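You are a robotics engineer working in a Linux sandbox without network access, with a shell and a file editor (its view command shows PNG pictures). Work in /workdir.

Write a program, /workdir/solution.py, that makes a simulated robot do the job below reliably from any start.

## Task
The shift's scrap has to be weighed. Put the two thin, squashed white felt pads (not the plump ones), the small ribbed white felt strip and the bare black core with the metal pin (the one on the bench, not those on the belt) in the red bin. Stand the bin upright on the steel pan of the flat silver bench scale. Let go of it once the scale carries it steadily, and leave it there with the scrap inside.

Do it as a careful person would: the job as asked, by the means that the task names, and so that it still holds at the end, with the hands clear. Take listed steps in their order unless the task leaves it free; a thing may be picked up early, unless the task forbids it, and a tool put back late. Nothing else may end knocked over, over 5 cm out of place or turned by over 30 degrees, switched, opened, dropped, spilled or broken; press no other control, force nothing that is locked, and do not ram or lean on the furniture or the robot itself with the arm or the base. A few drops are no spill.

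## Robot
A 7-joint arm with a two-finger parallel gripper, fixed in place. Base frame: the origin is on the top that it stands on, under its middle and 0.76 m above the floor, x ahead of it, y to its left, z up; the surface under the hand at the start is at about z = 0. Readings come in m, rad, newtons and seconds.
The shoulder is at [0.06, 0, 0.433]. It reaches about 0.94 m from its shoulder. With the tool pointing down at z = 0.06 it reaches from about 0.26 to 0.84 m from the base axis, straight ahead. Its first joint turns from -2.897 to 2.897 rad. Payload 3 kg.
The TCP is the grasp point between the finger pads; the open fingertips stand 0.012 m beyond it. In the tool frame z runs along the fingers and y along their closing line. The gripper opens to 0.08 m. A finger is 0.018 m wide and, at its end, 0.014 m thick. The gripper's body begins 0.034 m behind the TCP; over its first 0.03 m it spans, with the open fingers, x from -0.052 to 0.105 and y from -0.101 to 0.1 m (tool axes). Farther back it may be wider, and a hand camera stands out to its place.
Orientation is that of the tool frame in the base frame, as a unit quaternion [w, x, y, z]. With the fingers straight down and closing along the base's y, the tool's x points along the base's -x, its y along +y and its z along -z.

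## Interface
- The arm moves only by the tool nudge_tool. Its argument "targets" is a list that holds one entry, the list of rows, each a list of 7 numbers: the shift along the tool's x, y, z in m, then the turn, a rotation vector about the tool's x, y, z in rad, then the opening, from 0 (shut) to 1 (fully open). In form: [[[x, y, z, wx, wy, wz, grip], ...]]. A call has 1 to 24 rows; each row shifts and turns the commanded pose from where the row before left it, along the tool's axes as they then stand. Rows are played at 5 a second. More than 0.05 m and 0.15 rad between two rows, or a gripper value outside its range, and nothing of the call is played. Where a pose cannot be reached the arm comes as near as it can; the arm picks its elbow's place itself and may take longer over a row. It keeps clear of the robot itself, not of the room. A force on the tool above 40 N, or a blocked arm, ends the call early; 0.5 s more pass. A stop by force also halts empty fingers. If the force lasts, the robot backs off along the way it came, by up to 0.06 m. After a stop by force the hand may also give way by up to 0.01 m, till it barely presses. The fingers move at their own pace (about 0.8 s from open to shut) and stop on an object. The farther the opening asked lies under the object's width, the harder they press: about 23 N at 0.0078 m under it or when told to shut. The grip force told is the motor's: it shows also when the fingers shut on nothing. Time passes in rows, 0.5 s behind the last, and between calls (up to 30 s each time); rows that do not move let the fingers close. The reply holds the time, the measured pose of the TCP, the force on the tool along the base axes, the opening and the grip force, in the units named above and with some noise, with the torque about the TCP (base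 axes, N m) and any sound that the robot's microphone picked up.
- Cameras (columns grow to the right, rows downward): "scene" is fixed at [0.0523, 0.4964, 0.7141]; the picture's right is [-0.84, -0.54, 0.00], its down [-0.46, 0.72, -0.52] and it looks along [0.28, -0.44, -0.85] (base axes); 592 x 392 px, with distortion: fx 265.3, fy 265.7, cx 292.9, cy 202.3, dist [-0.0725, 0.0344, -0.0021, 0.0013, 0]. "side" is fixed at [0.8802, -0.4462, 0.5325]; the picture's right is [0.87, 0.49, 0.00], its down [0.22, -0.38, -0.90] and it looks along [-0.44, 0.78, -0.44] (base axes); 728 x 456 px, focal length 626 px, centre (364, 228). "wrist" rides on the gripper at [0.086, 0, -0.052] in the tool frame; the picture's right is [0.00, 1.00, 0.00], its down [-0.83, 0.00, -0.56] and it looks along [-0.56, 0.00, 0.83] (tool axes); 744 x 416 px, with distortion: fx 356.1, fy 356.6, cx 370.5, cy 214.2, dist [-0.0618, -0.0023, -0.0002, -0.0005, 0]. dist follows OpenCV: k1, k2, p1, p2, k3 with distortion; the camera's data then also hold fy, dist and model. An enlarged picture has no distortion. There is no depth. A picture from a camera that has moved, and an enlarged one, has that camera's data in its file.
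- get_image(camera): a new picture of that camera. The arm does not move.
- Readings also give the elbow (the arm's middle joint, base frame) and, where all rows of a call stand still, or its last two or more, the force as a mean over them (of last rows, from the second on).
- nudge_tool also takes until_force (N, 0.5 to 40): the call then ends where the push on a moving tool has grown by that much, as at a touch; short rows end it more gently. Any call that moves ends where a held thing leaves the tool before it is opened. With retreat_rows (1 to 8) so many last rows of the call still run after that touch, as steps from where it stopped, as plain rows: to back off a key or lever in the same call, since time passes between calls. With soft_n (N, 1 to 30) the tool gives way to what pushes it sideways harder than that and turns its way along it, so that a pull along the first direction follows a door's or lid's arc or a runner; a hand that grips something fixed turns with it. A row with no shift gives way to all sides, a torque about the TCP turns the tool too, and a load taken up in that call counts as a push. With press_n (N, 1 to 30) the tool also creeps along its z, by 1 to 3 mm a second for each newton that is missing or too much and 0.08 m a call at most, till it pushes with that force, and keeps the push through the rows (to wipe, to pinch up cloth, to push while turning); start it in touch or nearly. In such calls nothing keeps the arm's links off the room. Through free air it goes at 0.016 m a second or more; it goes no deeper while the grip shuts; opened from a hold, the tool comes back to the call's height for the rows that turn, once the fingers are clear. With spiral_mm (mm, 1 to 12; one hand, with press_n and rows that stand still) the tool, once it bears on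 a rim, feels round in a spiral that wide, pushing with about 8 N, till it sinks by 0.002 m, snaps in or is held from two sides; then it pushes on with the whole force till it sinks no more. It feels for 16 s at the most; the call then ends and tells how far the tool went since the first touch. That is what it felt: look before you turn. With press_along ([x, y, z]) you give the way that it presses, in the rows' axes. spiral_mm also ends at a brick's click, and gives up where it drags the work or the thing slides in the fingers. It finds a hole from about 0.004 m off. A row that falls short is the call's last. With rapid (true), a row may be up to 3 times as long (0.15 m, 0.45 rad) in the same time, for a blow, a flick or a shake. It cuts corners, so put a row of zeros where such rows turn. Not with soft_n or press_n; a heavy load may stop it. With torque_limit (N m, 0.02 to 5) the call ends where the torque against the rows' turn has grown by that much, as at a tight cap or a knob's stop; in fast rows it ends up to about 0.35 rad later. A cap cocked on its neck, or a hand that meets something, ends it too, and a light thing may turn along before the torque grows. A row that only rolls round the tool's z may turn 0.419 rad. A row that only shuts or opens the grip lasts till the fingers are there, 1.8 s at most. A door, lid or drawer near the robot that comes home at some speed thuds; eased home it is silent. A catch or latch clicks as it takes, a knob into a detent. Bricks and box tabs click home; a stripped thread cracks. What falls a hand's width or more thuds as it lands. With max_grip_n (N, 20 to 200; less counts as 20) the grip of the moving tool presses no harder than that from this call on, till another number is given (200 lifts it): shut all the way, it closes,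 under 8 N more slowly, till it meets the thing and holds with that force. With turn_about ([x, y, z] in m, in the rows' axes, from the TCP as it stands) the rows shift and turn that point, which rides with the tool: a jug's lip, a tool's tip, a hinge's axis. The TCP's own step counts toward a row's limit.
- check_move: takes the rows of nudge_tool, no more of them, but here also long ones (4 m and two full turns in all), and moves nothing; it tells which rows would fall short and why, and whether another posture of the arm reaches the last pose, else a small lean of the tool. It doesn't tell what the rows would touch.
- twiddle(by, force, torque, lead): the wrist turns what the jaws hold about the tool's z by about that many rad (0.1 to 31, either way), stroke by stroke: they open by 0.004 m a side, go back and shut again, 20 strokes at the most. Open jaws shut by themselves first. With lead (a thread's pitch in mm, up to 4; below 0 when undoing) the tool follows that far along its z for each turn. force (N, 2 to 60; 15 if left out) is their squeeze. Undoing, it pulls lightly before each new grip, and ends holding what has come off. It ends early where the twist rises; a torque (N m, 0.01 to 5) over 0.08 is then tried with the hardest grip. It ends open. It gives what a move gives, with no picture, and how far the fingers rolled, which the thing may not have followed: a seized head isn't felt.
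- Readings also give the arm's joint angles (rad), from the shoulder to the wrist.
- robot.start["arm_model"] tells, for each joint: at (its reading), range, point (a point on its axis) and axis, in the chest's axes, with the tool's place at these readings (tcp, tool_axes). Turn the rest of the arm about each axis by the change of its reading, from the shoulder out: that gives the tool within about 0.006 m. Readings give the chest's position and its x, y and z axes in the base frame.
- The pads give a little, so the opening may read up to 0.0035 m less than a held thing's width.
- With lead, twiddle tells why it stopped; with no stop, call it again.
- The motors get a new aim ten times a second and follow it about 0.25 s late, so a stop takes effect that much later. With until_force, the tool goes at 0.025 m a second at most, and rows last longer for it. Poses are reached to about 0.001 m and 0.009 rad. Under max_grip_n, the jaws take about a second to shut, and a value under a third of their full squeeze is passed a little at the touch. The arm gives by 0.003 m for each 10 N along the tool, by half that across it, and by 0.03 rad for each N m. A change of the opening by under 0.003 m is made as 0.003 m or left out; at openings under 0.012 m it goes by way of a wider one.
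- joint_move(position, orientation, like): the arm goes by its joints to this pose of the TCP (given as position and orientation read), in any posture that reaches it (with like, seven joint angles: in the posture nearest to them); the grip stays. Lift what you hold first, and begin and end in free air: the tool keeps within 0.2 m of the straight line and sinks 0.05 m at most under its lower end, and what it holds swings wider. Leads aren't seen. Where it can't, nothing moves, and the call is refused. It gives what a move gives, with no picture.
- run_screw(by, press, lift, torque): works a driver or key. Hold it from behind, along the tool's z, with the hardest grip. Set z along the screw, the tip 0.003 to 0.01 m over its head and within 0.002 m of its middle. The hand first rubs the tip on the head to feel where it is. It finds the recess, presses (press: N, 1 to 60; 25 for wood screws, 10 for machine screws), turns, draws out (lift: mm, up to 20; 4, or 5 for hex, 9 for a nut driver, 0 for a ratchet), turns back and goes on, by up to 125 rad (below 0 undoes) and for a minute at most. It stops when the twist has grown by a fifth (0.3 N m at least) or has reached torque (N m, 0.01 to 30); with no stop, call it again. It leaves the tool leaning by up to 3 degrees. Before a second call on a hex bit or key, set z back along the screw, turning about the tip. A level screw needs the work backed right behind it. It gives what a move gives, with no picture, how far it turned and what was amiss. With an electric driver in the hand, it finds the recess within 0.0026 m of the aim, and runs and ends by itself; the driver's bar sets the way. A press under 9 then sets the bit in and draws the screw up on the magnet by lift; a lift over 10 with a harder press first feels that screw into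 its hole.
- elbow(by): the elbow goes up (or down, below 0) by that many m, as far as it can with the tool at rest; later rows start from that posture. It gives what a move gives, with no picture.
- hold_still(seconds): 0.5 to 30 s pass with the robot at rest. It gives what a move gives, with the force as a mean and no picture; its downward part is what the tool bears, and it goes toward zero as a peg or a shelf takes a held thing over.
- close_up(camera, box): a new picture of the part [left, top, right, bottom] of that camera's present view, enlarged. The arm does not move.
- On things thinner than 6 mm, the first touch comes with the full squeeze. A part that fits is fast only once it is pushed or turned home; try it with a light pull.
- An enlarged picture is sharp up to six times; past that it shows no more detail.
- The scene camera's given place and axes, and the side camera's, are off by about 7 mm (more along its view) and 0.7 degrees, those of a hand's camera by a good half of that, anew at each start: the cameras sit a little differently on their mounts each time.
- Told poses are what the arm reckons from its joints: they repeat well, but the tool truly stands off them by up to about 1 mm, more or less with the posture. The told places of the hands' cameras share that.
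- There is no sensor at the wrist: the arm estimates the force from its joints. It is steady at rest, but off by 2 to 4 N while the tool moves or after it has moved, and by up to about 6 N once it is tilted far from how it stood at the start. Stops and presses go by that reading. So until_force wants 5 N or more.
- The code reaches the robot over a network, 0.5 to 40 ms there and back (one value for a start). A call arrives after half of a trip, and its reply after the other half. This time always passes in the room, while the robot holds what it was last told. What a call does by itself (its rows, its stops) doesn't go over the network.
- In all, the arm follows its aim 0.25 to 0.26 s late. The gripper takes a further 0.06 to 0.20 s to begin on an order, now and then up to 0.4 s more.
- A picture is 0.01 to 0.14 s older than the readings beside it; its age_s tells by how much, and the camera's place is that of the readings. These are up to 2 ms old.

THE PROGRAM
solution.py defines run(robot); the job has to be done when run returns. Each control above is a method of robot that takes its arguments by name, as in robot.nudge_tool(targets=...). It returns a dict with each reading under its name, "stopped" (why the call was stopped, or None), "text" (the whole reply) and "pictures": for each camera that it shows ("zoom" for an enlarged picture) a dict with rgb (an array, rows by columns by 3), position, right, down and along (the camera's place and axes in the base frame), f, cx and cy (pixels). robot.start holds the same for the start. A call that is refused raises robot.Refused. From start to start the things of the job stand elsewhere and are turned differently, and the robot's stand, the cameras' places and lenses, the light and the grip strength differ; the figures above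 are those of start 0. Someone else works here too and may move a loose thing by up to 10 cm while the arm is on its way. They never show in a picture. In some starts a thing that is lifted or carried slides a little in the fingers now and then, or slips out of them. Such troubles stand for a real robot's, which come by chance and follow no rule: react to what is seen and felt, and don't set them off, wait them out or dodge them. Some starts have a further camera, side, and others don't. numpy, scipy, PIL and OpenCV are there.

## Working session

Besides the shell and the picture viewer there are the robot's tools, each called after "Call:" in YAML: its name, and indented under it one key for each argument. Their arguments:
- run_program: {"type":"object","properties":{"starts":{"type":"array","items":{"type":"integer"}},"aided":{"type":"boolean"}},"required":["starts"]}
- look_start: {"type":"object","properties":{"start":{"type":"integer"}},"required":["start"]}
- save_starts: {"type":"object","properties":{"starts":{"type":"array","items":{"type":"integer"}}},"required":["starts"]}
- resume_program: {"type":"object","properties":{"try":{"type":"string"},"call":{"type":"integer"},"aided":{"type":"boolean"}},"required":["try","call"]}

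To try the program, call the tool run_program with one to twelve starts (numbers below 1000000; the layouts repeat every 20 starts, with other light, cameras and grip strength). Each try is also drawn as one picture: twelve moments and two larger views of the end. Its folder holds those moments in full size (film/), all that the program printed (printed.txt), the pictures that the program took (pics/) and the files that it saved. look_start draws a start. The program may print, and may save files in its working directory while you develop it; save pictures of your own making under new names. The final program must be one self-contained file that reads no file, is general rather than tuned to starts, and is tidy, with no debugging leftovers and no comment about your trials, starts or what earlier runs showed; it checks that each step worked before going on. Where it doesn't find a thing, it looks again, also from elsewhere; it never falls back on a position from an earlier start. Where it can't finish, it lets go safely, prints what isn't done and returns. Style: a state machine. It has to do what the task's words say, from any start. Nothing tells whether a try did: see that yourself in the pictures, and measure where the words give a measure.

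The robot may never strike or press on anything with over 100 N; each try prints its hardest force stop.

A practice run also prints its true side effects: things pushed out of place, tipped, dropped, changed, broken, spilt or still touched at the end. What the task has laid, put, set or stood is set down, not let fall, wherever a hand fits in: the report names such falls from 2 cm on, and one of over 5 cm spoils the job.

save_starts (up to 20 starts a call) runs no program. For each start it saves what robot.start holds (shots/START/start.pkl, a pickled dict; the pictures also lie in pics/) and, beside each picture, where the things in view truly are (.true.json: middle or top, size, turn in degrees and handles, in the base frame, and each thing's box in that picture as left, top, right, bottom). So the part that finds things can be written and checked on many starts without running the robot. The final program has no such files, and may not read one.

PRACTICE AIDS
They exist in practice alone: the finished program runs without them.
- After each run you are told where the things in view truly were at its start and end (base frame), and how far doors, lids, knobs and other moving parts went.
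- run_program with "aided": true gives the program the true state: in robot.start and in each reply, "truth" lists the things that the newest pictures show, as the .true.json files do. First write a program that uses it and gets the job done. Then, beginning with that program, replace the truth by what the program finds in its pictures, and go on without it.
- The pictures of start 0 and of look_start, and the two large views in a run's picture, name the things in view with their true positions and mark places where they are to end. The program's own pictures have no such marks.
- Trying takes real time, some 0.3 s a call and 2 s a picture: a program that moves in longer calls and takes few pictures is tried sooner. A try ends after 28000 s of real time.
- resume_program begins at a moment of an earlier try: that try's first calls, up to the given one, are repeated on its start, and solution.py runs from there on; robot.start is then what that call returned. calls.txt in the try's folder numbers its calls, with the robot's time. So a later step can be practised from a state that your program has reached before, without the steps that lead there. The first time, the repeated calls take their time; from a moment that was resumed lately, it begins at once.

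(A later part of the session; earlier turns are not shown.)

```bash
cd /workdir && cat dev/p7_job.py
```

```text
# ---------------------------------------------------------------- the job

class State(Enum):
    SURVEY = auto()
    CHOOSE = auto()
    INSPECT = auto()
    PICK = auto()
    STOW = auto()
    SEARCH = auto()
    FIND_BIN = auto()
    COUNT = auto()
    FIND_SCALE = auto()
    GRIP_BIN = auto()
    CARRY_BIN = auto()
    CHECK_SCALE = auto()
    SET_BIN_DOWN = auto()
    VERIFY = auto()
    GIVE_UP = auto()
    END = auto()


WANTED = {"felt": 3, "core": 1}
PAD_IN_HAND = Scrap("felt", np.zeros(4), PAD_SIZE, 0.0).taken_at(np.array([0, 0, 0.015, 0, 0, 0]))
MOST_VISITS, MOST_SHIFTS, MOST_WEIGHINGS = 40, 4, 3
TOUCH = 8.0
# The bin is carried so high that it clears the scale even if it slides in the fingers.
CARRY_GAP = 0.032
# Rounds of survey poses: (bearing from the bin in degrees, distance from the base, pitch in degrees).
SURVEY_ROUNDS = [
    [(b, 0.4, -8) for b in (-50, -17, 17, 50)] + [(b, 0.34, 22) for b in (50, 17, -17, -50)],
    [(b, 0.36, 10) for b in (-85, -33, 0, 33, 85)],
    [(b, 0.5, 15) for b in (60, 30, 0, -30, -60)],
    [(b, 0.36, 10) for b in (-200, -160, -120, 120, 160, 200)]]
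SURVEY_HEIGHT, BEARING_RANGE = 0.44, (-2.1, 1.75)


class Job:
    """The state machine: each state is the method of that name and returns the next state."""

    def __init__(self, robot):
        self.robot = robot
        self.arm, self.kin, self.scene = Arm(robot), Kinematics(robot.start), Scene()
        self.mount = None
        self.survey_views, self.survey_round = [], 0
        self.missing = dict(WANTED)
        self.refused, self.lying = [], []
        self.piece = self.lost_at = None
        self.bin_grip = self.bin_goal = None
        self.to_scale = self.scale_doubted = self.scale_settled = False
        self.shifts = self.weighings = 0

    def run(self):
        state, visits = State.SURVEY, dict.fromkeys(State, 0)
        while state is not State.END:
            visits[state] += 1
            if visits[state] > MOST_VISITS:
                state = State.GIVE_UP
            state = getattr(self, state.name.lower())()
        for kind, count in self.missing.items():
            if count:
                print(f"Not done: {count} {kind} piece(s) not known to be in the bin.")

    # -- seeing and moving

    @property
    def load(self):
        """The points of the piece in the fingers, in the tool's axes; None with no piece there."""
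        return None if self.piece is None else self.piece.held

    def planner(self, but=None):
        return Planner(self.kin, self.scene, self.arm.pose, but)

    def picture(self):
        """What the wrist camera shows now."""
        solids = finger_solids(self.arm.opening)
        if self.load is not None:
            solids.append(self.load)
        picture = self.robot.get_image(camera="wrist")["pictures"]["wrist"]
        return View(picture, self.mount if self.mount is not None else np.zeros(6),
                    [in_base(solid, self.arm.measured) for solid in solids])

    def high_pose(self, bearing, distance=0.4, pitch=0.0):
        bearing = np.clip(bearing, *BEARING_RANGE)
        return np.r_[self.kin.at(bearing, distance), SURVEY_HEIGHT, bearing, pitch, 0]

    def swing_high(self, pose):
        """Lifts the hand clear of the bench, then swings by the joints to a high pose, in an easy posture."""
        if self.arm.pose[2] < 0.3:
            self.arm.follow(line(self.arm.pose, raised(self.arm.pose, 0.3)))
        return self.arm.pose[2] > 0.25 and self.arm.swing(pose, self.kin.inverse(pose)[0][0])

    def try_ways(self, planner, moves, load, gap):
        points = np.vstack([HAND, *finger_solids(self.arm.opening)] + ([] if load is None else [load]))
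        for _, move in moves:
            for way in itertools.islice(planner.ways(self.arm.pose, move[0], points, gap, load is not None), 2):
                if self.arm.can_follow(np.vstack([way, move[1:2]])):
                    return way
        return None

    def travel(self, planner, moves, load=None, gap=0.04):
        """Goes to the beginning of the first of these moves that the robot can make; tells whether it got there."""
        if load is None:
            self.arm.raise_elbow()
        way = self.try_ways(planner, moves, load, gap)
        if way is None and moves and self.bin_grip is None:
            self.swing_high(self.high_pose(self.kin.polar(moves[0][1][0])[0]))
            way = self.try_ways(planner, moves, load, gap)
        return way is not None and self.arm.follow(way)

    def looks_at(self, point, distance, count, slant=0.0, seen_from=()):
        """Pictures of a point, each from another side, taken as they are asked for."""
        seen_from = list(seen_from)
        for _ in range(count):
            planner = self.planner()
            self.travel(planner, planner.looks(point, distance, slant, seen_from), self.load)
            view = self.picture()
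            seen_from.append(view.position)
            yield view

    def line_up(self, moves):
        """Goes to the beginning of the first of these moves that begins about here; returns that move, or None."""
        for _, move in moves:
            off = move[0] - self.arm.pose
            if np.linalg.norm(off[:3]) < 0.04 and np.abs(wrap(off[3:])).max() < 0.35 and self.arm.can_follow(move[:2]):
                return move if self.arm.follow(line(self.arm.pose, move[0])) else None
        return None

    def feel_in(self, pose):
        """Goes straight to the pose, stopping at a touch; returns how far it stayed from it."""
        self.arm.follow(line(self.arm.pose, pose), until_force=TOUCH)
        return np.linalg.norm(self.arm.measured[:3] - pose[:3])

    def holds_piece(self):
        return self.load is not None and self.arm.squeeze > 1

    def holds_bin(self):
        return 0.0015 < self.arm.opening < 0.012

    # -- finding things

    def bin_bearing(self):
        """In which direction the bin stands, by what is known so far."""
        if self.scene.bin is not None:
            return self.kin.polar(self.scene.bin)[0]
        for view in map(View, self.robot.start["pictures"].values()):
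            patch = red_patch(view)
            if patch is not None:
                return self.kin.polar(view.ground(patch, 0.05).mean(axis=0))[0]
        return self.kin.polar(self.arm.pose)[0]

    def sweep(self):
        """Takes the pictures of the next round of the survey."""
        centre, views = self.bin_bearing(), []
        for offset, distance, pitch in SURVEY_ROUNDS[self.survey_round]:
            pose = self.high_pose(centre + np.radians(offset), distance, np.radians(pitch))
            if not (views and self.arm.follow(self.kin.arc(self.arm.pose, pose), pace=0.045)):
                self.swing_high(pose)
            views.append(self.picture())
        self.survey_round += 1
        return views

    def survey(self):
        """Looks over the bench from high up, and from elsewhere each time that something is missing."""
        if self.survey_round == len(SURVEY_ROUNDS):
            return State.GIVE_UP
        views = self.sweep()
        if self.mount is None:
            views = self.survey_views = self.survey_views + views
        bin_place, scale_place = find_bin(views, self.scene.scale), find_scale(views)
        if self.mount is None:
            if bin_place is None or scale_place is None:
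                return State.SURVEY
            self.mount = fit_mount(views, [(BIN, bin_place, bin_outlines(views)),
                                           (SCALE, scale_place, scale_outlines(views, scale_place))])
            bin_place = fit_solids(BIN, bin_outlines(views), [bin_place]).place
            scale_place = fit_solids(SCALE, scale_outlines(views, scale_place), [scale_place]).place
        if bin_place is not None:
            self.scene.put_bin(bin_place)
        if scale_place is not None:
            self.scene.put_scale(scale_place)
        for view in views:
            self.scene.note(view)
        return State.CHOOSE

    def locate_bin(self, count=3):
        """Finds the bin anew near its last place; yields each picture that shows it."""
        for view in self.looks_at(np.r_[self.scene.bin[:2], 0.05], 0.4, count):
            place = find_bin([view], self.scene.scale)
            if place is not None:
                self.scene.put_bin(place)
                self.scene.note(view)
                yield view

    def find_bin(self):
        found = any(self.locate_bin())
        if self.load is not None:
            return State.STOW if found else State.GIVE_UP
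        return State.CHOOSE if found else State.SURVEY

    def find_scale(self):
        for view in self.looks_at(np.r_[self.scene.scale[:2], SCALE_HEIGHT], 0.4, 4):
            place = find_scale([view])
            if place is not None:
                self.scale_settled = self.scale_doubted and np.linalg.norm(place[:2] - self.scene.scale[:2]) < 0.01
                self.scene.put_scale(place)
                self.scene.note(view)
                self.to_scale = True
                return State.GRIP_BIN
        return State.SURVEY

    # -- gathering the scrap

    def candidates(self):
        """The pieces on the bench that are still wanted, the likeliest first."""
        for place in self.refused:
            if sum(np.linalg.norm(other[:2] - place[:2]) < SAME_PIECE for other in self.refused) > 2:
                self.scene.forget(place)
        self.scene.sort_out()
        return [piece for kind, count in self.missing.items()
                for piece in [p for p in self.scene.pieces if p.kind == kind][:count]]

    def choose(self):
        """Picks the next piece, unless the bin must first stand where the hand gets into it."""
        if not any(self.missing.values()):
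            return State.COUNT
        pieces = self.candidates()
        if not pieces:
            return State.SURVEY if self.survey_round < len(SURVEY_ROUNDS) else State.FIND_SCALE
        self.piece = pieces[0]
        releases = self.planner().releases(PAD_IN_HAND)
        if self.shifts < MOST_SHIFTS and (not releases or releases[0][0] > 1.6):
            return self.shift_bin()
        return State.INSPECT

    def shift_bin(self):
        self.shifts += 1
        self.to_scale = False
        return State.GRIP_BIN

    def sight_piece(self, view):
        """Measures the chosen piece in a new picture, also where it has been moved; None if it isn't shown."""
        here = self.piece.place[:2]
        others = [p.place[:2] for p in self.scene.pieces if np.linalg.norm(p.place[:2] - here) > SAME_PIECE]
        ground = self.scene.terrain.open_ground(self.scene.scale)
        seen = [s for s in self.scene.note(view)
                if s.kind == self.piece.kind and np.linalg.norm(s.xy - here) < 0.13
                and ground[self.scene.terrain.cells(s.xy)] and all(np.linalg.norm(s.xy - xy) > SAME_PIECE for xy in others)]
        if not seen:
            return None
        nearest = min(seen, key=lambda s: np.linalg.norm(s.xy - here))
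        before = [s for s in self.piece.seen[:2] if s.whole and np.linalg.norm(s.xy - nearest.xy) < 0.01]
        return measure(nearest, *before)

    def inspect(self):
        """Looks at the chosen piece from near by and from low down, where its thickness shows."""
        last_look = [in_base(CAMERA_PLACE[None], move[0])[0]
                     for _, move in self.planner(but=self.piece.place).grasps(self.piece)[:1]]
        for view in self.looks_at(np.r_[self.piece.place[:2], 0.006], 0.22, 3, 1.0, last_look):
            piece = self.sight_piece(view)
            if piece is not None and piece.seen[0].whole:
                self.piece = piece
                return State.PICK
            if view.sample(shrunk(view.green, 3), np.r_[self.piece.place[:2], 0.006]):
                return self.lose_piece(self.piece.place)
        return self.refuse_piece()

    def refuse_piece(self):
        self.refused.append(self.piece.place)
        return State.CHOOSE

    def lose_piece(self, place):
        self.lost_at, self.piece = place, None
        return State.SEARCH

    def pick(self):
        """Takes the piece, once a last look from over it shows it where it was thought to be."""
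        planner = self.planner(but=self.piece.place)
        moves = planner.grasps(self.piece)
        if not moves and self.shifts < MOST_SHIFTS and np.linalg.norm(self.piece.place[:2] - self.scene.bin[:2]) < 0.27:
            return self.shift_bin()
        if not self.travel(planner, moves):
            return self.refuse_piece()
        view = self.picture()
        piece = self.sight_piece(view)
        if piece is None and view.sample(view.green, np.r_[self.piece.place[:2], 0.006]):
            return self.lose_piece(self.piece.place)
        if piece is not None:
            moved, self.piece = np.linalg.norm(piece.place[:2] - self.piece.place[:2]), piece
            if moved > 0.012:
                return State.INSPECT
        if self.piece.misfit > 1.7 or self.piece.plump:
            return self.refuse_piece()
        move = self.line_up(self.planner(but=self.piece.place).grasps(self.piece))
        if move is None:
            return State.PICK
        self.arm.set_grip(float(self.piece.opening_at(move[1])))
        across = abs(np.cos(move[1, 3] - self.piece.place[2])) < 0.7
        if self.feel_in(move[1]) < 0.004:
            if self.arm.close_on(self.piece.size[0 if across else 1]):
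                self.piece = self.piece.taken_at(move[1])
                self.scene.forget(self.piece.place)
                return State.STOW
            self.arm.set_grip(float(self.piece.opening_at(move[1])))
        self.arm.follow(line(self.arm.pose, move[0]))
        self.arm.set_grip(FULL_OPENING)
        return self.lose_piece(self.piece.place)

    def piece_slipped(self):
        place = self.arm.measured
        self.arm.follow(line(self.arm.pose, raised(self.arm.pose, max(self.arm.pose[2], 0.15))))
        self.arm.set_grip(FULL_OPENING)
        return self.lose_piece(place)

    def stow(self):
        """Carries the piece to the bin and lets it go close over the bin's floor."""
        planner = self.planner()
        arrived = self.travel(planner, planner.releases(self.piece, self.lying), self.load, gap=0.03)
        if not self.holds_piece():
            return self.piece_slipped()
        place = confirm(BIN, bin_outlines([self.picture()]), self.scene.bin, 0.03) if arrived else None
        if place is None:
            return State.FIND_BIN
        self.scene.put_bin(place)
        move = self.line_up(self.planner().releases(self.piece, self.lying))
        if move is None:
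            return State.STOW
        short = self.feel_in(move[1])
        if not self.holds_piece():
            return self.piece_slipped()
        view = self.picture()
        round_fingers = np.column_stack([move[1, :2] + 0.025 * heading(np.arange(12) * np.pi / 6), np.full(12, 0.01)])
        inside = short < 0.015 and view.sample(view.green, round_fingers).mean() < 0.15
        if inside:
            self.arm.set_grip(RELEASE_OPENING)
            self.missing[self.piece.kind] -= 1
            self.piece = None
        self.lying.append(move[1, :2])
        self.arm.follow(line(self.arm.pose, move[0]))
        if not inside:
            return State.FIND_BIN
        self.arm.set_grip(FULL_OPENING)
        return State.CHOOSE

    def search(self):
        """Looks round the place where a piece was lost from sight or from the fingers."""
        for view in self.looks_at(np.r_[self.lost_at[:2], 0.006], 0.36, 3):
            self.scene.note(view)
            if len(self.candidates()) >= sum(self.missing.values()):
                return State.CHOOSE
        return State.COUNT

    def count(self):
        """Settles what is missing, by a vote of what the bin shows, what the bench shows and what was put in."""
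        inside = None
        for view in self.locate_bin():
            shown = contents(view, self.scene.bin)
            inside = {kind: max(shown[kind], inside[kind] if inside else 0) for kind in WANTED}
            if all(inside[kind] >= WANTED[kind] for kind in WANTED):
                break
        if inside is None:
            return State.SURVEY
        self.scene.sort_out()
        for kind, wanted in WANTED.items():
            outside = sum(piece.kind == kind for piece in self.scene.pieces)
            self.missing[kind] = sorted([max(0, wanted - inside[kind]), outside, self.missing[kind]])[1]
        return State.CHOOSE if any(self.missing.values()) else State.FIND_SCALE

    # -- moving the bin

    def bin_goals(self):
        """Places (x, y, yaw, height, cost) for the bin: crosswise on the pan, clear of the button; or on the bench."""
        if not self.to_scale:
            return self.planner(but=self.scene.bin).free_spots()
        x, y, height = placed(PAN_MIDDLE, self.scene.scale)
        return [np.r_[x, y, self.scene.scale[2] + turn, height, 0] for turn in (-np.pi / 2, np.pi / 2)]

    def grip_bin(self):
        """Takes the bin by a wall, in a way that also lets the arm stand it at its goal."""
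        goals = self.bin_goals()
        if not goals:
            return State.CHOOSE
        if not self.travel(self.planner(), self.planner(but=self.scene.bin).bin_moves(goals)):
            return State.FIND_BIN
        place = confirm(BIN, bin_outlines([self.picture()]), self.scene.bin, 0.03)
        if place is None:
            return State.FIND_BIN
        self.scene.put_bin(place)
        move = self.line_up(self.planner(but=place).bin_moves(goals))
        if move is None:
            return State.GRIP_BIN
        self.arm.set_grip(WALL_OPENING)
        short = self.feel_in(move[1])
        if short < 0.02:
            if short > 0.003:
                self.arm.follow(line(self.arm.pose, backed_off(self.arm.pose, 0.004)))
            self.arm.set_grip(0.0)
            if self.holds_bin():
                self.bin_grip = self.arm.pose
                self.bin_goal = shifted(move[2], [0, 0, self.bin_grip[2] - move[1, 2]])
                return State.CARRY_BIN
            self.arm.set_grip(WALL_OPENING)
        self.arm.follow(line(self.arm.pose, move[0]))
        self.arm.set_grip(FULL_OPENING)
        return State.FIND_BIN

    def carried_bin(self, pose):
        """The bin's place with the hand that holds it at this pose."""
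        place, change = self.scene.bin, pose - self.bin_grip
        xy = pose[:2] + turn_matrix(change[3]) @ (place[:2] - self.bin_grip[:2])
        return np.r_[xy, place[2] + change[3], place[3] + change[2]]

    def let_go_of_bin(self):
        self.arm.set_grip(WALL_OPENING)
        place = self.carried_bin(self.arm.measured)
        self.arm.follow(line(self.arm.pose, backed_off(self.arm.pose, STAND_OFF)))
        self.arm.set_grip(FULL_OPENING)
        self.scene.bin, self.bin_grip, self.lying = place, None, []

    def carry_to(self, hover):
        shell = in_tool(placed(BIN_SHELL, self.scene.bin), self.bin_grip)
        moves = [(0, np.array([hover, self.bin_goal]))]
        return self.travel(self.planner(but=self.scene.bin), moves, shell, CARRY_GAP - 0.002)

    def carry_bin(self):
        """Carries the bin over its goal; at the scale it stays a little aside, so that the scale's edge shows."""
        inward = self.carried_bin(self.bin_goal)[:2] - self.bin_goal[:2]
        arrived = self.carry_to(shifted(self.bin_goal, np.r_[0.6 * inward * self.to_scale, CARRY_GAP]))
        if not self.holds_bin():
            self.let_go_of_bin()
            return State.FIND_BIN
        if not arrived:
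            return self.turn_back()
        return State.CHECK_SCALE if self.to_scale else State.SET_BIN_DOWN

    def turn_back(self):
        if self.bin_goal is self.bin_grip:
            return State.GIVE_UP
        self.to_scale, self.bin_goal = False, self.bin_grip
        return State.CARRY_BIN

    def check_scale(self):
        """Makes sure that the scale is still under the bin, and brings the bin over the middle of the pan."""
        old = self.scene.scale
        place = confirm(SCALE, scale_outlines([self.picture()], old), old, 0.03)
        if place is None and not self.scale_settled:
            self.scale_doubted = True
            return self.turn_back()
        if place is not None:
            self.scene.scale = place
            self.bin_goal = shifted(self.bin_goal, placed(PAN_MIDDLE, place) - placed(PAN_MIDDLE, old))
        self.arm.follow(line(self.arm.pose, raised(self.bin_goal, self.arm.pose[2])))
        return State.SET_BIN_DOWN

    def lower_bin(self, height):
        """Lowers the bin till it stands, which should be with the tool at that height; tells whether it does."""
        lowest = raised(self.arm.pose, height - 0.012)
        stopped = not self.arm.follow(line(self.arm.pose, lowest), pace=0.004, until_force=6.0)
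        while stopped and self.holds_bin() and self.arm.pose[2] > height + 0.003:
            # It may have slid down in the fingers, or the touch was false: a firmer one tells.
            touch = self.arm.pose
            stopped = not self.arm.follow(line(touch, lowest), pace=0.002, until_force=9.0)
            if touch[2] - self.arm.pose[2] < 0.004:
                self.arm.follow(line(self.arm.pose, touch))
                break
        return stopped

    def wait_till_steady(self):
        forces = [np.inf]
        for _ in range(6):
            self.arm.wait(1.0)
            forces.append(self.arm.readings["ft_force"][2])
            if abs(forces[-1] - forces[-2]) < 0.5:
                return

    def set_bin_down(self):
        """Stands the bin down, and lets go once the load on the hand stays the same."""
        if self.holds_bin() and not self.lower_bin(self.bin_goal[2]) and self.to_scale:
            return self.turn_back()
        self.wait_till_steady()
        self.let_go_of_bin()
        return State.VERIFY if self.to_scale else State.FIND_BIN

    def verify(self):
        """Checks from above that the bin stands crosswise in the middle of the pan."""
        self.weighings += 1
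        for view in self.locate_bin():
            scale = confirm(SCALE, scale_outlines([view], self.scene.scale), self.scene.scale, 0.04)
            if scale is not None:
                self.scene.scale = scale
                off_middle = np.linalg.norm(local(self.scene.bin, scale) - PAN_MIDDLE[:2])
                if off_middle < 0.02 and abs(np.cos(self.scene.bin[2] - scale[2])) < 0.25:
                    return State.END
                return State.GRIP_BIN if self.weighings < MOST_WEIGHINGS else State.GIVE_UP
        return self.shift_bin() if self.weighings < MOST_WEIGHINGS else State.GIVE_UP

    def give_up(self):
        """Sets down what the hand holds, draws the hand back and tells what isn't done."""
        if self.bin_grip is not None:
            if self.holds_bin():
                self.lower_bin(self.bin_grip[2] - self.scene.bin[3])
            self.let_go_of_bin()
        elif self.holds_piece():
            planner = self.planner(but=self.piece.place)
            moves = planner.grasps(self.piece)
            move = self.line_up(moves) if self.travel(planner, moves, self.load) else None
            if move is not None:
                self.feel_in(move[1])
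            self.arm.set_grip(RELEASE_OPENING)
        self.arm.follow(line(self.arm.pose, raised(self.arm.pose, max(self.arm.pose[2], 0.2))))
        print("Not done: the bin is not known to stand on the scale's pan.")
        return State.END


def run(robot):
    Job(robot).run()
```

```bash
cd /workdir && cat dev/p0_head.py dev/p1_kin.py dev/p2_arm.py dev/p2b_hand.py dev/p6_plan.py
```

```text
"""Put the shift's scrap in the red bin, then stand the bin on the bench scale.

The job is a state machine (class Job).  Everything is found in pictures of the
wrist camera; the fixed cameras only tell in which direction to begin looking.
A pose is (x, y, z, yaw, pitch, roll): with all angles zero the fingers point
straight down, and a positive pitch raises the wrist camera.
"""
import functools
import itertools
from dataclasses import dataclass, replace
from enum import Enum, auto

import cv2
import numpy as np
from scipy.optimize import least_squares
from scipy.spatial.transform import Rotation


# ---------------------------------------------------------------- geometry

FINGERS_DOWN = np.diag([-1.0, 1.0, -1.0])
FULL_OPENING = 0.08


def wrap(angle, period=2 * np.pi):
    return (angle + period / 2) % period - period / 2


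def heading(angle):
    return np.stack([np.cos(angle), np.sin(angle)], axis=-1)


def turn_matrix(angle):
    return np.array([[np.cos(angle), -np.sin(angle)], [np.sin(angle), np.cos(angle)]])


def tool_axes(poses):
    """The tool's rotation matrix for one pose or for each of many."""
    angles = np.asarray(poses, float)[..., 3:] * [-1, 1, 1]
    return FINGERS_DOWN @ Rotation.from_euler("ZYX", angles).as_matrix()


def pose_from(position, axes):
    angles = Rotation.from_matrix(FINGERS_DOWN @ axes).as_euler("ZYX")
    return np.r_[position, angles * [-1, 1, 1]]


def shifted(pose, offset):
    return np.asarray(pose, float) + np.r_[offset, 0, 0, 0]


def raised(pose, height):
    """The same pose with the tool at that height."""
    return shifted(pose, [0, 0, height - pose[2]])


def rotation_about(axis, angles):
    return Rotation.from_rotvec(np.outer(angles, axis)).as_matrix()


class Kinematics:
    """The arm's joints, as the robot describes them at the start."""

    EASY_POSTURE = np.array([0.0, 0.4, 0.0, 1.9, 0.0, 0.84, 0.0])
    STRAIGHT_ELBOW = 0.58
    LIMIT_MARGIN = 0.06

    def __init__(self, start):
        model = start["arm_model"]
        chest, axes = np.array(start["chest position"]), np.array(start["chest axes"])
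        self.zero = np.array(model["at"])
        self.points = chest + np.array(model["point"]) @ axes
        self.axes = np.array(model["axis"]) @ axes
        self.axes /= np.linalg.norm(self.axes, axis=1, keepdims=True)
        self.tcp = chest + np.array(model["tcp"]) @ axes
        self.tool = (np.array(model["tool_axes"]) @ axes).T
        limits = np.array(model["range"])
        self.low, self.high = limits[:, 0] + self.LIMIT_MARGIN, limits[:, 1] - self.LIMIT_MARGIN
        self.low[3] = self.STRAIGHT_ELBOW
        self.shoulder = self.points[1]

    def polar(self, xy):
        """Bearing and distance of points from the first joint's axis."""
        offset = np.asarray(xy)[..., :2] - self.shoulder[:2]
        return np.arctan2(offset[..., 1], offset[..., 0]), np.linalg.norm(offset, axis=-1)

    def at(self, bearing, distance):
        return self.shoulder[:2] + np.asarray(distance)[..., None] * heading(bearing)

    def twist(self, poses):
        """About where the last joint stands at these poses, within its range."""
        middle = (self.low[6] + self.high[6]) / 2
        return middle + wrap(self.polar(poses)[0] - poses[..., 3] - middle)

    def forward(self, joints):
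        """Joint points, joint axes, TCP and tool axes for each row of joint angles."""
        turn, shift = np.tile(np.eye(3), (len(joints), 1, 1)), np.zeros((len(joints), 3))
        points, axes = [], []
        for point, axis, angles in zip(self.points, self.axes, (joints - self.zero).T):
            points.append(turn @ point + shift)
            axes.append(turn @ axis)
            turn = turn @ rotation_about(axis, angles)
            shift = points[-1] - turn @ point
        return np.stack(points, 1), np.stack(axes, 1), turn @ self.tcp + shift, turn @ self.tool

    def inverse(self, poses):
        """Joint angles with the elbow up for each pose, and whether they reach it."""
        poses = np.atleast_2d(poses)
        goal_axes = tool_axes(poses)
        easy = np.tile(self.EASY_POSTURE, (len(poses), 1))
        easy[:, 0], easy[:, 6] = self.polar(poses)[0], self.twist(poses)
        joints = np.clip(easy, self.low, self.high)
        for pull in [1e-3] * 12 + [1e-4] * 6 + [0.0] * 14:
            points, axes, tcp, tool = self.forward(joints)
            off_angle = Rotation.from_matrix(goal_axes @ tool.transpose(0, 2, 1)).as_rotvec()
            error = np.concatenate([poses[:, :3] - tcp, 0.2 * off_angle], axis=1)
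            columns = np.concatenate([np.cross(axes, tcp[:, None] - points), 0.2 * axes], axis=2)
            spring = pull * np.array([0, 0, 1, 0, 0.3, 0, 0])
            slope = (columns @ error[..., None])[..., 0] + spring * (easy - joints)
            pinned = ((joints <= self.low) & (slope < 0)) | ((joints >= self.high) & (slope > 0))
            stiffness = (spring + pull + 2e-5 + 1e3 * pinned)[..., None] * np.eye(7)
            step = np.linalg.solve(columns @ columns.transpose(0, 2, 1) + stiffness, slope[..., None])[..., 0]
            step /= np.maximum(1, np.abs(step).max(axis=1, keepdims=True) / 0.4)
            joints = np.clip(joints + step, self.low, self.high)
        return joints, np.linalg.norm(error, axis=1) < 6e-4

    def strain(self, joints):
        """How awkward postures are: near the joints' limits, or with the elbow swung out."""
        room = np.minimum(joints - self.low, self.high - joints)
        return (np.maximum(0, 1 - room / 0.35) ** 2).sum(axis=1) + 0.5 * joints[:, 2] ** 2 + 0.1 * joints[:, 4] ** 2

    def arc(self, start, end, count=16):
        """Poses from one to the other, swung round the base with the wrist kept within its range."""
        ends = np.array([start, end], float)
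        bearing, distance = self.polar(ends)
        values = np.column_stack([bearing, distance, ends[:, 2], self.twist(ends), ends[:, 4:]])
        way = np.linspace(values[0], values[1], count)
        return np.column_stack([self.at(way[:, 0], way[:, 1]), way[:, 2], way[:, 0] - way[:, 3], way[:, 4:]])


def line(start, end, count=8):
    """Poses on the straight way from one to the other."""
    step = np.subtract(end, start)
    step[3:] = wrap(step[3:])
    return np.linspace(start, start + step, count)


# ---------------------------------------------------------------- moving

class Arm:
    """Plays ways of poses as rows, and keeps the last readings."""

    MAX_ROWS = 24

    def __init__(self, robot):
        self.robot = robot
        self.readings = robot.start
        self.grip = robot.start["opening"]
        self.pose = self.measured

    @property
    def measured(self):
        w, x, y, z = self.readings["orientation"]
        return pose_from(self.readings["position"], Rotation.from_quat([x, y, z, w]).as_matrix())

    @property
    def joints(self):
        return np.array(self.readings["joint angles"])

    @property
    def opening(self):
        return self.readings["opening"]

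    @property
    def squeeze(self):
        return self.readings["grasp_force"]

    def rows(self, poses):
        axes = tool_axes(poses)
        back = axes[:-1].transpose(0, 2, 1)
        shifts = (back @ np.diff(poses[:, :3], axis=0)[..., None])[..., 0]
        turns = Rotation.from_matrix(back @ axes[1:]).as_rotvec()
        grips = np.full(len(shifts), np.clip(self.grip / FULL_OPENING, 0, 1))
        return np.column_stack([shifts, turns, grips]).tolist()

    def settle(self, reply, aim):
        """Takes in a move's reply; tells whether the tool arrived."""
        self.readings = reply
        miss = np.linalg.norm(self.measured[:3] - aim[:3])
        askew = Rotation.from_matrix(tool_axes(aim).T @ tool_axes(self.measured)).magnitude()
        arrived = not reply["stopped"] and miss < 0.004 and askew < 0.03
        self.pose = np.array(aim) if arrived else self.measured
        return arrived

    def follow(self, way, pace=0.04, **options):
        """Moves along the way, at most `pace` m a row, easing in and out."""
        way = np.vstack([self.pose, way])
        way[:, 3:] = np.unwrap(way[:, 3:], axis=0)
        steps = np.diff(way, axis=0)
        lengths = np.maximum(np.linalg.norm(steps[:, :3], axis=1) / pace, np.linalg.norm(steps[:, 3:], axis=1) / 0.12)
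        progress = np.r_[0, np.cumsum(lengths + 1e-9)]
        calls = int(np.ceil(progress[-1] / (self.MAX_ROWS - 3)))
        for begin, end in itertools.pairwise(np.linspace(0, progress[-1], calls + 1)):
            count = int(np.ceil(end - begin)) + (2 if end - begin > 1.5 else 0)
            speeds = np.minimum(3, np.minimum(np.arange(1, count + 1), np.arange(count, 0, -1)))
            marks = begin + (end - begin) * np.cumsum(speeds) / speeds.sum()
            poses = np.column_stack([np.interp(marks, progress, column) for column in way.T])
            rows = self.rows(np.vstack([self.pose, poses]))
            if not self.settle(self.robot.nudge_tool(targets=[rows], **options), poses[-1]):
                return False
        return True

    def swing(self, pose, joints):
        """Goes by the joints to the pose, in the given posture."""
        x, y, z, w = Rotation.from_matrix(tool_axes(pose)).as_quat().tolist()
        try:
            reply = self.robot.joint_move(position=pose[:3].tolist(), orientation=[w, x, y, z], like=joints.tolist())
        except self.robot.Refused:
            return False
        return self.settle(reply, pose)

    def can_follow(self, way):
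        """Asks the robot whether it reaches each of these poses in turn."""
        reply = self.robot.check_move(targets=[self.rows(np.vstack([self.pose, way]))])
        return "would fall short" not in reply

        self.grip = opening
        self.settle(self.robot.nudge_tool(targets=[self.rows(np.array([self.pose, self.pose]))]), self.pose)

    def close_on(self, width):
        """Closes by steps till the fingers bear on something; felt pops out under a hard squeeze."""
        for opening in np.arange(width - 0.001, 0.006, -0.0031):
            self.set_grip(opening)
            if self.squeeze > 2.8:
                return True
        return False

    def raise_elbow(self):
        """Brings the elbow back up where it has swung out sideways."""
        sideways = heading(np.arctan2(self.pose[1], self.pose[0]) + np.pi / 2)
        if abs(sideways @ self.readings["elbow"][:2]) > 0.17:
            self.settle(self.robot.elbow(by=0.2), self.pose)

    def wait(self, seconds):
        self.readings = self.robot.hold_still(seconds=seconds)


# ---------------------------------------------------------------- the hand

def wire_frame(levels, spacing=0.008):
    """Points on the edges of a solid given by its cross-sections (x0, x1, y0, y1, z)."""
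    rims = [np.array([[x0, y0, z], [x1, y0, z], [x1, y1, z], [x0, y1, z]]) for x0, x1, y0, y1, z in levels]
    edges = [(rim[k - 1], rim[k]) for rim in rims for k in range(4)]
    edges += [pair for lower, upper in itertools.pairwise(rims) for pair in zip(lower, upper)]
    return np.vstack([np.linspace(a, b, int(np.linalg.norm(a - b) / spacing) + 2)[:-1] for a, b in edges])


FINGER = wire_frame([(-0.009, 0.009, 0.0, 0.014, 0.012), (-0.009, 0.009, 0.0, 0.014, -0.006),
                     (-0.0105, 0.0105, 0.012, 0.026, -0.034)], spacing=0.015)


def finger_solids(opening):
    """The two fingers in the tool's axes, at one opening or at each of many."""
    finger = FINGER + np.asarray(opening)[..., None, None] * [0, 0.5, 0]
    return [finger, finger * [1, -1, 1]]


CAMERA_PLACE = np.array([0.086, 0.0, -0.052])
CAMERA_TURN = Rotation.from_euler("y", -0.597).as_matrix()
HAND_BODY = np.vstack([
    wire_frame([(-0.016, 0.016, -0.097, 0.097, -0.034), (-0.02, 0.02, -0.101, 0.101, -0.041),
                (-0.028, 0.028, -0.098, 0.098, -0.085), (-0.031, 0.031, -0.095, 0.101, -0.105)]),
    wire_frame([(-0.052, -0.03, -0.016, 0.016, -0.046), (-0.052, -0.03, -0.016, 0.016, -0.087)]),
    wire_frame([(-0.013, 0.013, -0.013, 0.013, 0.0), (-0.013, 0.013, -0.013, 0.013, -0.026)]) @ CAMERA_TURN.T
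    + CAMERA_PLACE,
    np.linspace([0.08, 0.0, -0.06], [0.03, 0.0, -0.085], 8),
    wire_frame([(-0.04, 0.04, -0.09, 0.09, -0.11), (-0.04, 0.04, -0.09, 0.09, -0.145)], spacing=0.02)])


def in_base(points, poses):
    """Points of the tool's frame in the base frame, at one pose or at each of many."""
    return points @ np.swapaxes(tool_axes(poses), -1, -2) + np.asarray(poses)[..., None, :3]


def in_tool(points, poses):
    return (points - poses[..., None, :3]) @ tool_axes(poses)


# ---------------------------------------------------------------- planning

OPEN_FINGERS = np.vstack(finger_solids(FULL_OPENING))
WRIST = wire_frame([(-0.05, 0.05, -0.05, 0.05, -0.15), (-0.05, 0.05, -0.05, 0.05, -0.28)], spacing=0.03)
HAND = np.vstack([HAND_BODY[::2], WRIST])
RELEASE_OPENING, WALL_OPENING = 0.044, 0.04
STAND_OFF = 0.08
BIN_SHELL = wire_frame([(-0.077, 0.077, -0.102, 0.102, 0.0), (-0.077, 0.077, -0.102, 0.102, 0.001)], spacing=0.012)


def every(*choices):
    """All combinations of the choices, as one array for each."""
    return np.array(list(itertools.product(*choices)), float).T


def backed_off(poses, distance):
    """Poses drawn back along the fingers."""
    return poses - distance * np.concatenate([tool_axes(poses)[..., 2], np.zeros_like(poses[..., 3:])], axis=-1)


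class Planner:
    """Finds poses and ways that the arm reaches and that keep clear of what stands on the bench.

    A move is an array of poses: the first is where the arm travels to, the others follow from there.
    """

    def __init__(self, kin, scene, now, but=None):
        self.kin, self.scene, self.terrain, self.now = kin, scene, scene.terrain, now
        self.heights = self.terrain.heights(scene.things(but))
        self.tight, self.wide = (cv2.dilate(self.heights, disc(radius)) for radius in (1, 2))
        self.wary = self.wide.copy()
        for place, size in scene.things(but):
            if size[2] > 0.05:
                # The bin may be pushed aside while the arm is on its way.
                near = self.terrain.footprint(place, size, 0.1)
                self.wary[near] = np.maximum(self.wary[near], size[2] - 0.02)

    def headroom(self, points, poses, heights):
        """How high the lowest of these points of the tool is over the ground below it."""
        spots = in_base(points, poses)
        return (spots[..., 2] - heights[self.terrain.cells(spots)]).min(axis=-1)

    def best(self, moves, costs, test=None, wanted=8):
        """The cheapest moves that are in reach and pass the test, each with its cost."""
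        costs = costs + 0.05 * np.abs(self.kin.twist(moves[:, 0]) - self.kin.twist(self.now))
        order, found = np.argsort(costs), []
        for batch in np.array_split(order, len(order) // 250 + 1):
            if len(found) >= wanted and costs[batch[0]] > found[0][0]:
                break
            if test is not None and len(batch):
                batch = batch[test(moves[batch])]
            for step in range(moves.shape[1]):
                if len(batch):
                    joints, reached = self.kin.inverse(moves[batch, -1 - step])
                    costs[batch] += 0.3 * self.kin.strain(joints) / moves.shape[1]
                    batch = batch[reached]
            found = sorted(found + [(costs[index], index) for index in batch])
        return [(cost, moves[index]) for cost, index in found[:wanted]]

    def looks(self, point, distance, slant, seen_from):
        """Poses that show a point in the middle of the picture, at about that slant and from a new side."""
        yaw, pitch, scale = every(np.radians(np.arange(0, 360, 20)), np.radians([-15, 0, 15, 30, 45]), [1, 1.3])
        poses = np.column_stack([np.zeros((len(yaw), 3)), yaw, pitch, np.zeros(len(yaw))])
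        sight = tool_axes(poses) @ CAMERA_TURN[:, 2]
        poses[:, :3] = point - (distance * scale)[:, None] * sight - tool_axes(poses) @ CAMERA_PLACE
        costs = (scale - 1) + 0.8 * (np.arccos(-sight[:, 2]) - slant) ** 2
        for position in seen_from:
            before = (point - position) / np.linalg.norm(point - position)
            costs += np.exp(-np.sum((sight - before) ** 2, axis=1) / 0.15)
        between = point - np.linspace(0.25, 1, 20)[:, None, None] * distance * sight
        costs += 2 * (between[..., 2] < self.heights[self.terrain.cells(between)]).any(axis=0)
        whole = np.vstack([HAND, OPEN_FINGERS])
        return self.best(poses[:, None], costs, lambda moves: self.headroom(whole, moves[:, 0], self.wide) > 0.03)

    def grasps(self, piece):
        """Moves (stand-off, grasp) that take a piece by its sides."""
        felt = piece.kind == "felt"
        side, skew, pitch, along, across = every(
            range(4) if felt else (1, 3), np.radians([0, -12, 12, -24, 24] if felt else [0, -10, 10]),
            np.radians([0, -10, 10, -20, 20, 30, 38]), (0, -0.006, 0.006, 0.011, 0.015),
            (0, -0.01, 0.01, -0.017, 0.017, -0.021, 0.021))
        yaw = piece.place[2] + side * np.pi / 2 + skew
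        xy = piece.place[:2] + along[:, None] * heading(yaw) + across[:, None] * heading(yaw + np.pi / 2)
        height = piece.place[3] + 0.003 + 0.012 * np.cos(pitch) + 0.009 * np.abs(np.sin(pitch))
        poses = np.column_stack([xy, height, yaw, pitch, np.zeros(len(yaw))])
        costs = 1.2 * np.abs(pitch) + 1.5 * np.abs(skew) + 4e3 * along ** 2 + 30 * np.abs(across) + 0.15 * (side % 2)

        def clear(moves):
            steps = np.linspace(moves[:, 0], moves[:, 1], 3).reshape(-1, 6)
            fingers = np.concatenate(finger_solids(np.tile(piece.opening_at(moves[:, 1]), 3)), axis=1)
            free = (self.headroom(fingers, steps, self.tight) > 0.001) & (self.headroom(HAND, steps, self.wide) > 0.008)
            return free.reshape(3, -1).all(axis=0)

        return self.best(np.stack([backed_off(poses, STAND_OFF), poses], axis=1), costs, clear)

    def releases(self, piece, lying=()):
        """Moves (hover, release) that bring a held piece close over the bin's floor.

        The hand is wider than the bin, so it dips in aslant as far as the walls allow.
        """
        place = self.scene.bin
        yaws = np.arange(0, 360, 5)
        deep = every(yaws[np.abs(wrap(yaws, 180)) < 36], (5, 10, 15), (-24, -22, -20, -18, -16, 16, 18, 20, 22, 24))
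        angles = np.radians(np.hstack([deep, every(yaws[::3], (-10, 0, 10, 20, 30, 40), (-10, 0, 10))]).T)
        fingers = np.vstack([*finger_solids(RELEASE_OPENING), piece.held])
        turned = in_base(np.vstack([HAND_BODY, fingers]), np.column_stack([np.zeros_like(angles), angles]))
        body_low, finger_low = turned[:, :-len(fingers), 2].min(axis=1), turned[:, -len(fingers):, 2].min(axis=1)
        resting = BIN_FLOOR + piece.size[2] / 2 - turned[:, -len(piece.held):, 2][:, :8].mean(axis=1)
        poses, costs = [], []
        for fall in (0.015, 0.0175, 0.024, 0.032, 0.04):
            height = resting + fall
            sunk = (turned[..., 2] + height[:, None] < BIN_HEIGHT + 0.003)[..., None]
            low, high = np.where(sunk, turned[..., :2], 1).min(axis=1), np.where(sunk, turned[..., :2], -1).max(axis=1)
            slack = (BIN_INSIDE - (high - low)) / 2
            fits = (slack.min(axis=1) > 0.004) & (height + finger_low > 0.007) & (height + body_low > 0.026)
            cost = 20 * fall + 1.2 * (fall > 0.02) + 70 * (0.012 - slack.min(axis=1)).clip(0)
            cost += 0.5 * np.sum(angles[:, 1:] ** 2, axis=1)
            for side in every((-1, 0, 1), (-1, 0, 1)).T:
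                spare = (slack - 0.012).clip(0)
                chosen = fits & (spare[:, side != 0] > 0.008).all(axis=1)
                spot = placed(np.column_stack([side * spare - (low + high) / 2, height])[chosen], place)
                poses.append(np.column_stack([spot, angles[chosen] + [place[2], 0, 0]]))
                costs.append(cost[chosen] + 0.02 * np.abs(side).sum())
        poses, costs = np.vstack(poses), np.concatenate(costs)
        for xy in lying:
            costs += 0.9 * np.exp(-np.sum((poses[:, :2] - xy) ** 2, axis=1) / 0.035 ** 2)
        hover = poses.copy()
        hover[:, 2] = place[3] + BIN_HEIGHT + 0.07
        outside = Planner(self.kin, self.scene, self.now, but=place)
        return self.best(np.stack([hover, poses], axis=1), costs,
                         lambda moves: outside.headroom(HAND, moves[:, 1], outside.wide) > 0.01)

    def bin_moves(self, goals):
        """Moves (stand-off, grip, set down) that take the bin by a wall and stand it at one of the goals."""
        place = self.scene.bin
        wall, side, pitch, along, goal = every(range(4), (-1, 1), np.radians([0, -10, 10, 20, 28]), (0, -0.015, 0.015),
                                               range(len(goals)))
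        normal, goals = wall * np.pi / 2, np.array(goals)[goal.astype(int)]
        spot = (BIN_INSIDE[wall.astype(int) % 2, None] / 2 + 0.003) * heading(normal)
        spot += along[:, None] * heading(normal + np.pi / 2)
        body = in_base(HAND_BODY, np.outer(pitch, [0, 0, 0, 0, 1, 0]))
        height = BIN_HEIGHT + 0.008 - body[..., 2].min(axis=1)

        def poses_at(places):
            turned = spot[:, :1] * heading(places[..., 2]) + spot[:, 1:] * heading(places[..., 2] + np.pi / 2)
            return np.column_stack([places[..., :2] + turned, places[..., 3] + height,
                                    places[..., 2] + normal + side * np.pi / 2, pitch, np.zeros(len(spot))])

        grips, ends = poses_at(place), poses_at(goals)
        costs = 0.8 * (wall % 2) + 1.5 * np.abs(pitch) + 30 * np.abs(along) + goals[:, 4]
        costs += 0.15 * np.abs(self.kin.twist(ends) - self.kin.twist(grips))
        fingers = np.vstack(finger_solids(WALL_OPENING))

        def clear(moves):
            steps = moves.reshape(-1, 6)
            free = (self.headroom(fingers, steps, self.tight) > 0.005) & (self.headroom(HAND, steps, self.wide) > 0.01)
            return free.reshape(-1, 3).all(axis=1)

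        return self.best(np.stack([backed_off(grips, STAND_OFF), grips, ends], axis=1), costs, clear)

    def free_spots(self):
        """Places on the open bench, in easy reach, to which the bin could be shifted; each with a cost."""
        place, sure = self.scene.bin, self.terrain.sure_bench()
        bearing, distance, turn = every(np.arange(-2, 1.7, 0.06), np.arange(0.4, 0.66, 0.04), (0, -0.5, 0.5))
        spots = np.column_stack([self.kin.at(bearing, distance), place[2] + turn, np.zeros(len(turn))])
        floor = block([-0.07, -0.095, 0], [0.07, 0.095, 0])
        crowded = cv2.dilate(self.heights, disc(4)) > 0
        for piece in self.scene.pieces:
            crowded |= self.terrain.round_about(piece.place, 0.09)
        costs = np.linalg.norm(spots[:, :2] - place[:2], axis=1) + 4 * (distance - 0.55).clip(0) + 0.1 * np.abs(turn)
        free = [np.r_[spot, cost] for spot, cost in zip(spots, costs) if sure[self.terrain.cells(placed(floor, spot))].all()
                and not crowded[self.terrain.footprint(spot, BIN_SIZE)].any()]
        return sorted(free, key=lambda spot: spot[4])[:6]

    def ways(self, start, end, points, gap, loaded=False):
        """Ways between two poses that keep these points of the tool over all things, the best first.

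        With a load they keep over the open bench where they can.
        """
        share = np.linspace(0, 1, 18)[:, None]
        across = turn_matrix(np.pi / 2) @ (end - start)[:2] / max(np.linalg.norm((end - start)[:2]), 0.1)
        twists = self.kin.twist(np.array([start, end]))
        risky = ~self.terrain.sure_bench() | (cv2.dilate(self.heights, disc(3)) > 0.013)
        options = []
        for bow, timing in itertools.product((0, -0.05, 0.05, -0.1, 0.1, -0.2, 0.2, -0.3, 0.3), (1, 2.5, 0.5)):
            way = start + share * (end - start)
            way[:, :2] += bow * np.sin(np.pi * share) * across
            bearing, distance = self.kin.polar(way)
            way[:, 3] = bearing - (twists[0] + share[:, 0] ** timing * (twists[1] - twists[0]))
            needed = way[:, 2] + (gap - self.headroom(points, way, self.wary)).clip(0)
            run = np.r_[0, np.cumsum(np.linalg.norm(np.diff(way[:, :2], axis=0), axis=1) + 0.1 * np.abs(np.diff(way[:, 3])))]
            apart = (np.abs(run[:, None] - run) - 1.01 * np.diff(run).max()).clip(0)
            lifted = (needed - 0.8 * apart).max(axis=1)
            cost = run[-1] + 4 * np.mean(lifted - way[:, 2]) + 0.02 * (timing != 1)
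            cost += 10 * (min(0.33, distance[0], distance[-1]) - distance.min()).clip(0)
            cost += 2 * loaded * run[-1] * risky[self.terrain.cells(way)].mean()
            way[:, 2] = lifted
            if lifted.max() < 0.6 and np.abs(np.diff(bearing)).max() < np.pi:
                options.append((cost, np.vstack([way, end])))
        for _, way in sorted(options, key=lambda option: option[0])[:10]:
            if self.kin.inverse(way[1:])[1].all():
                yield way
```

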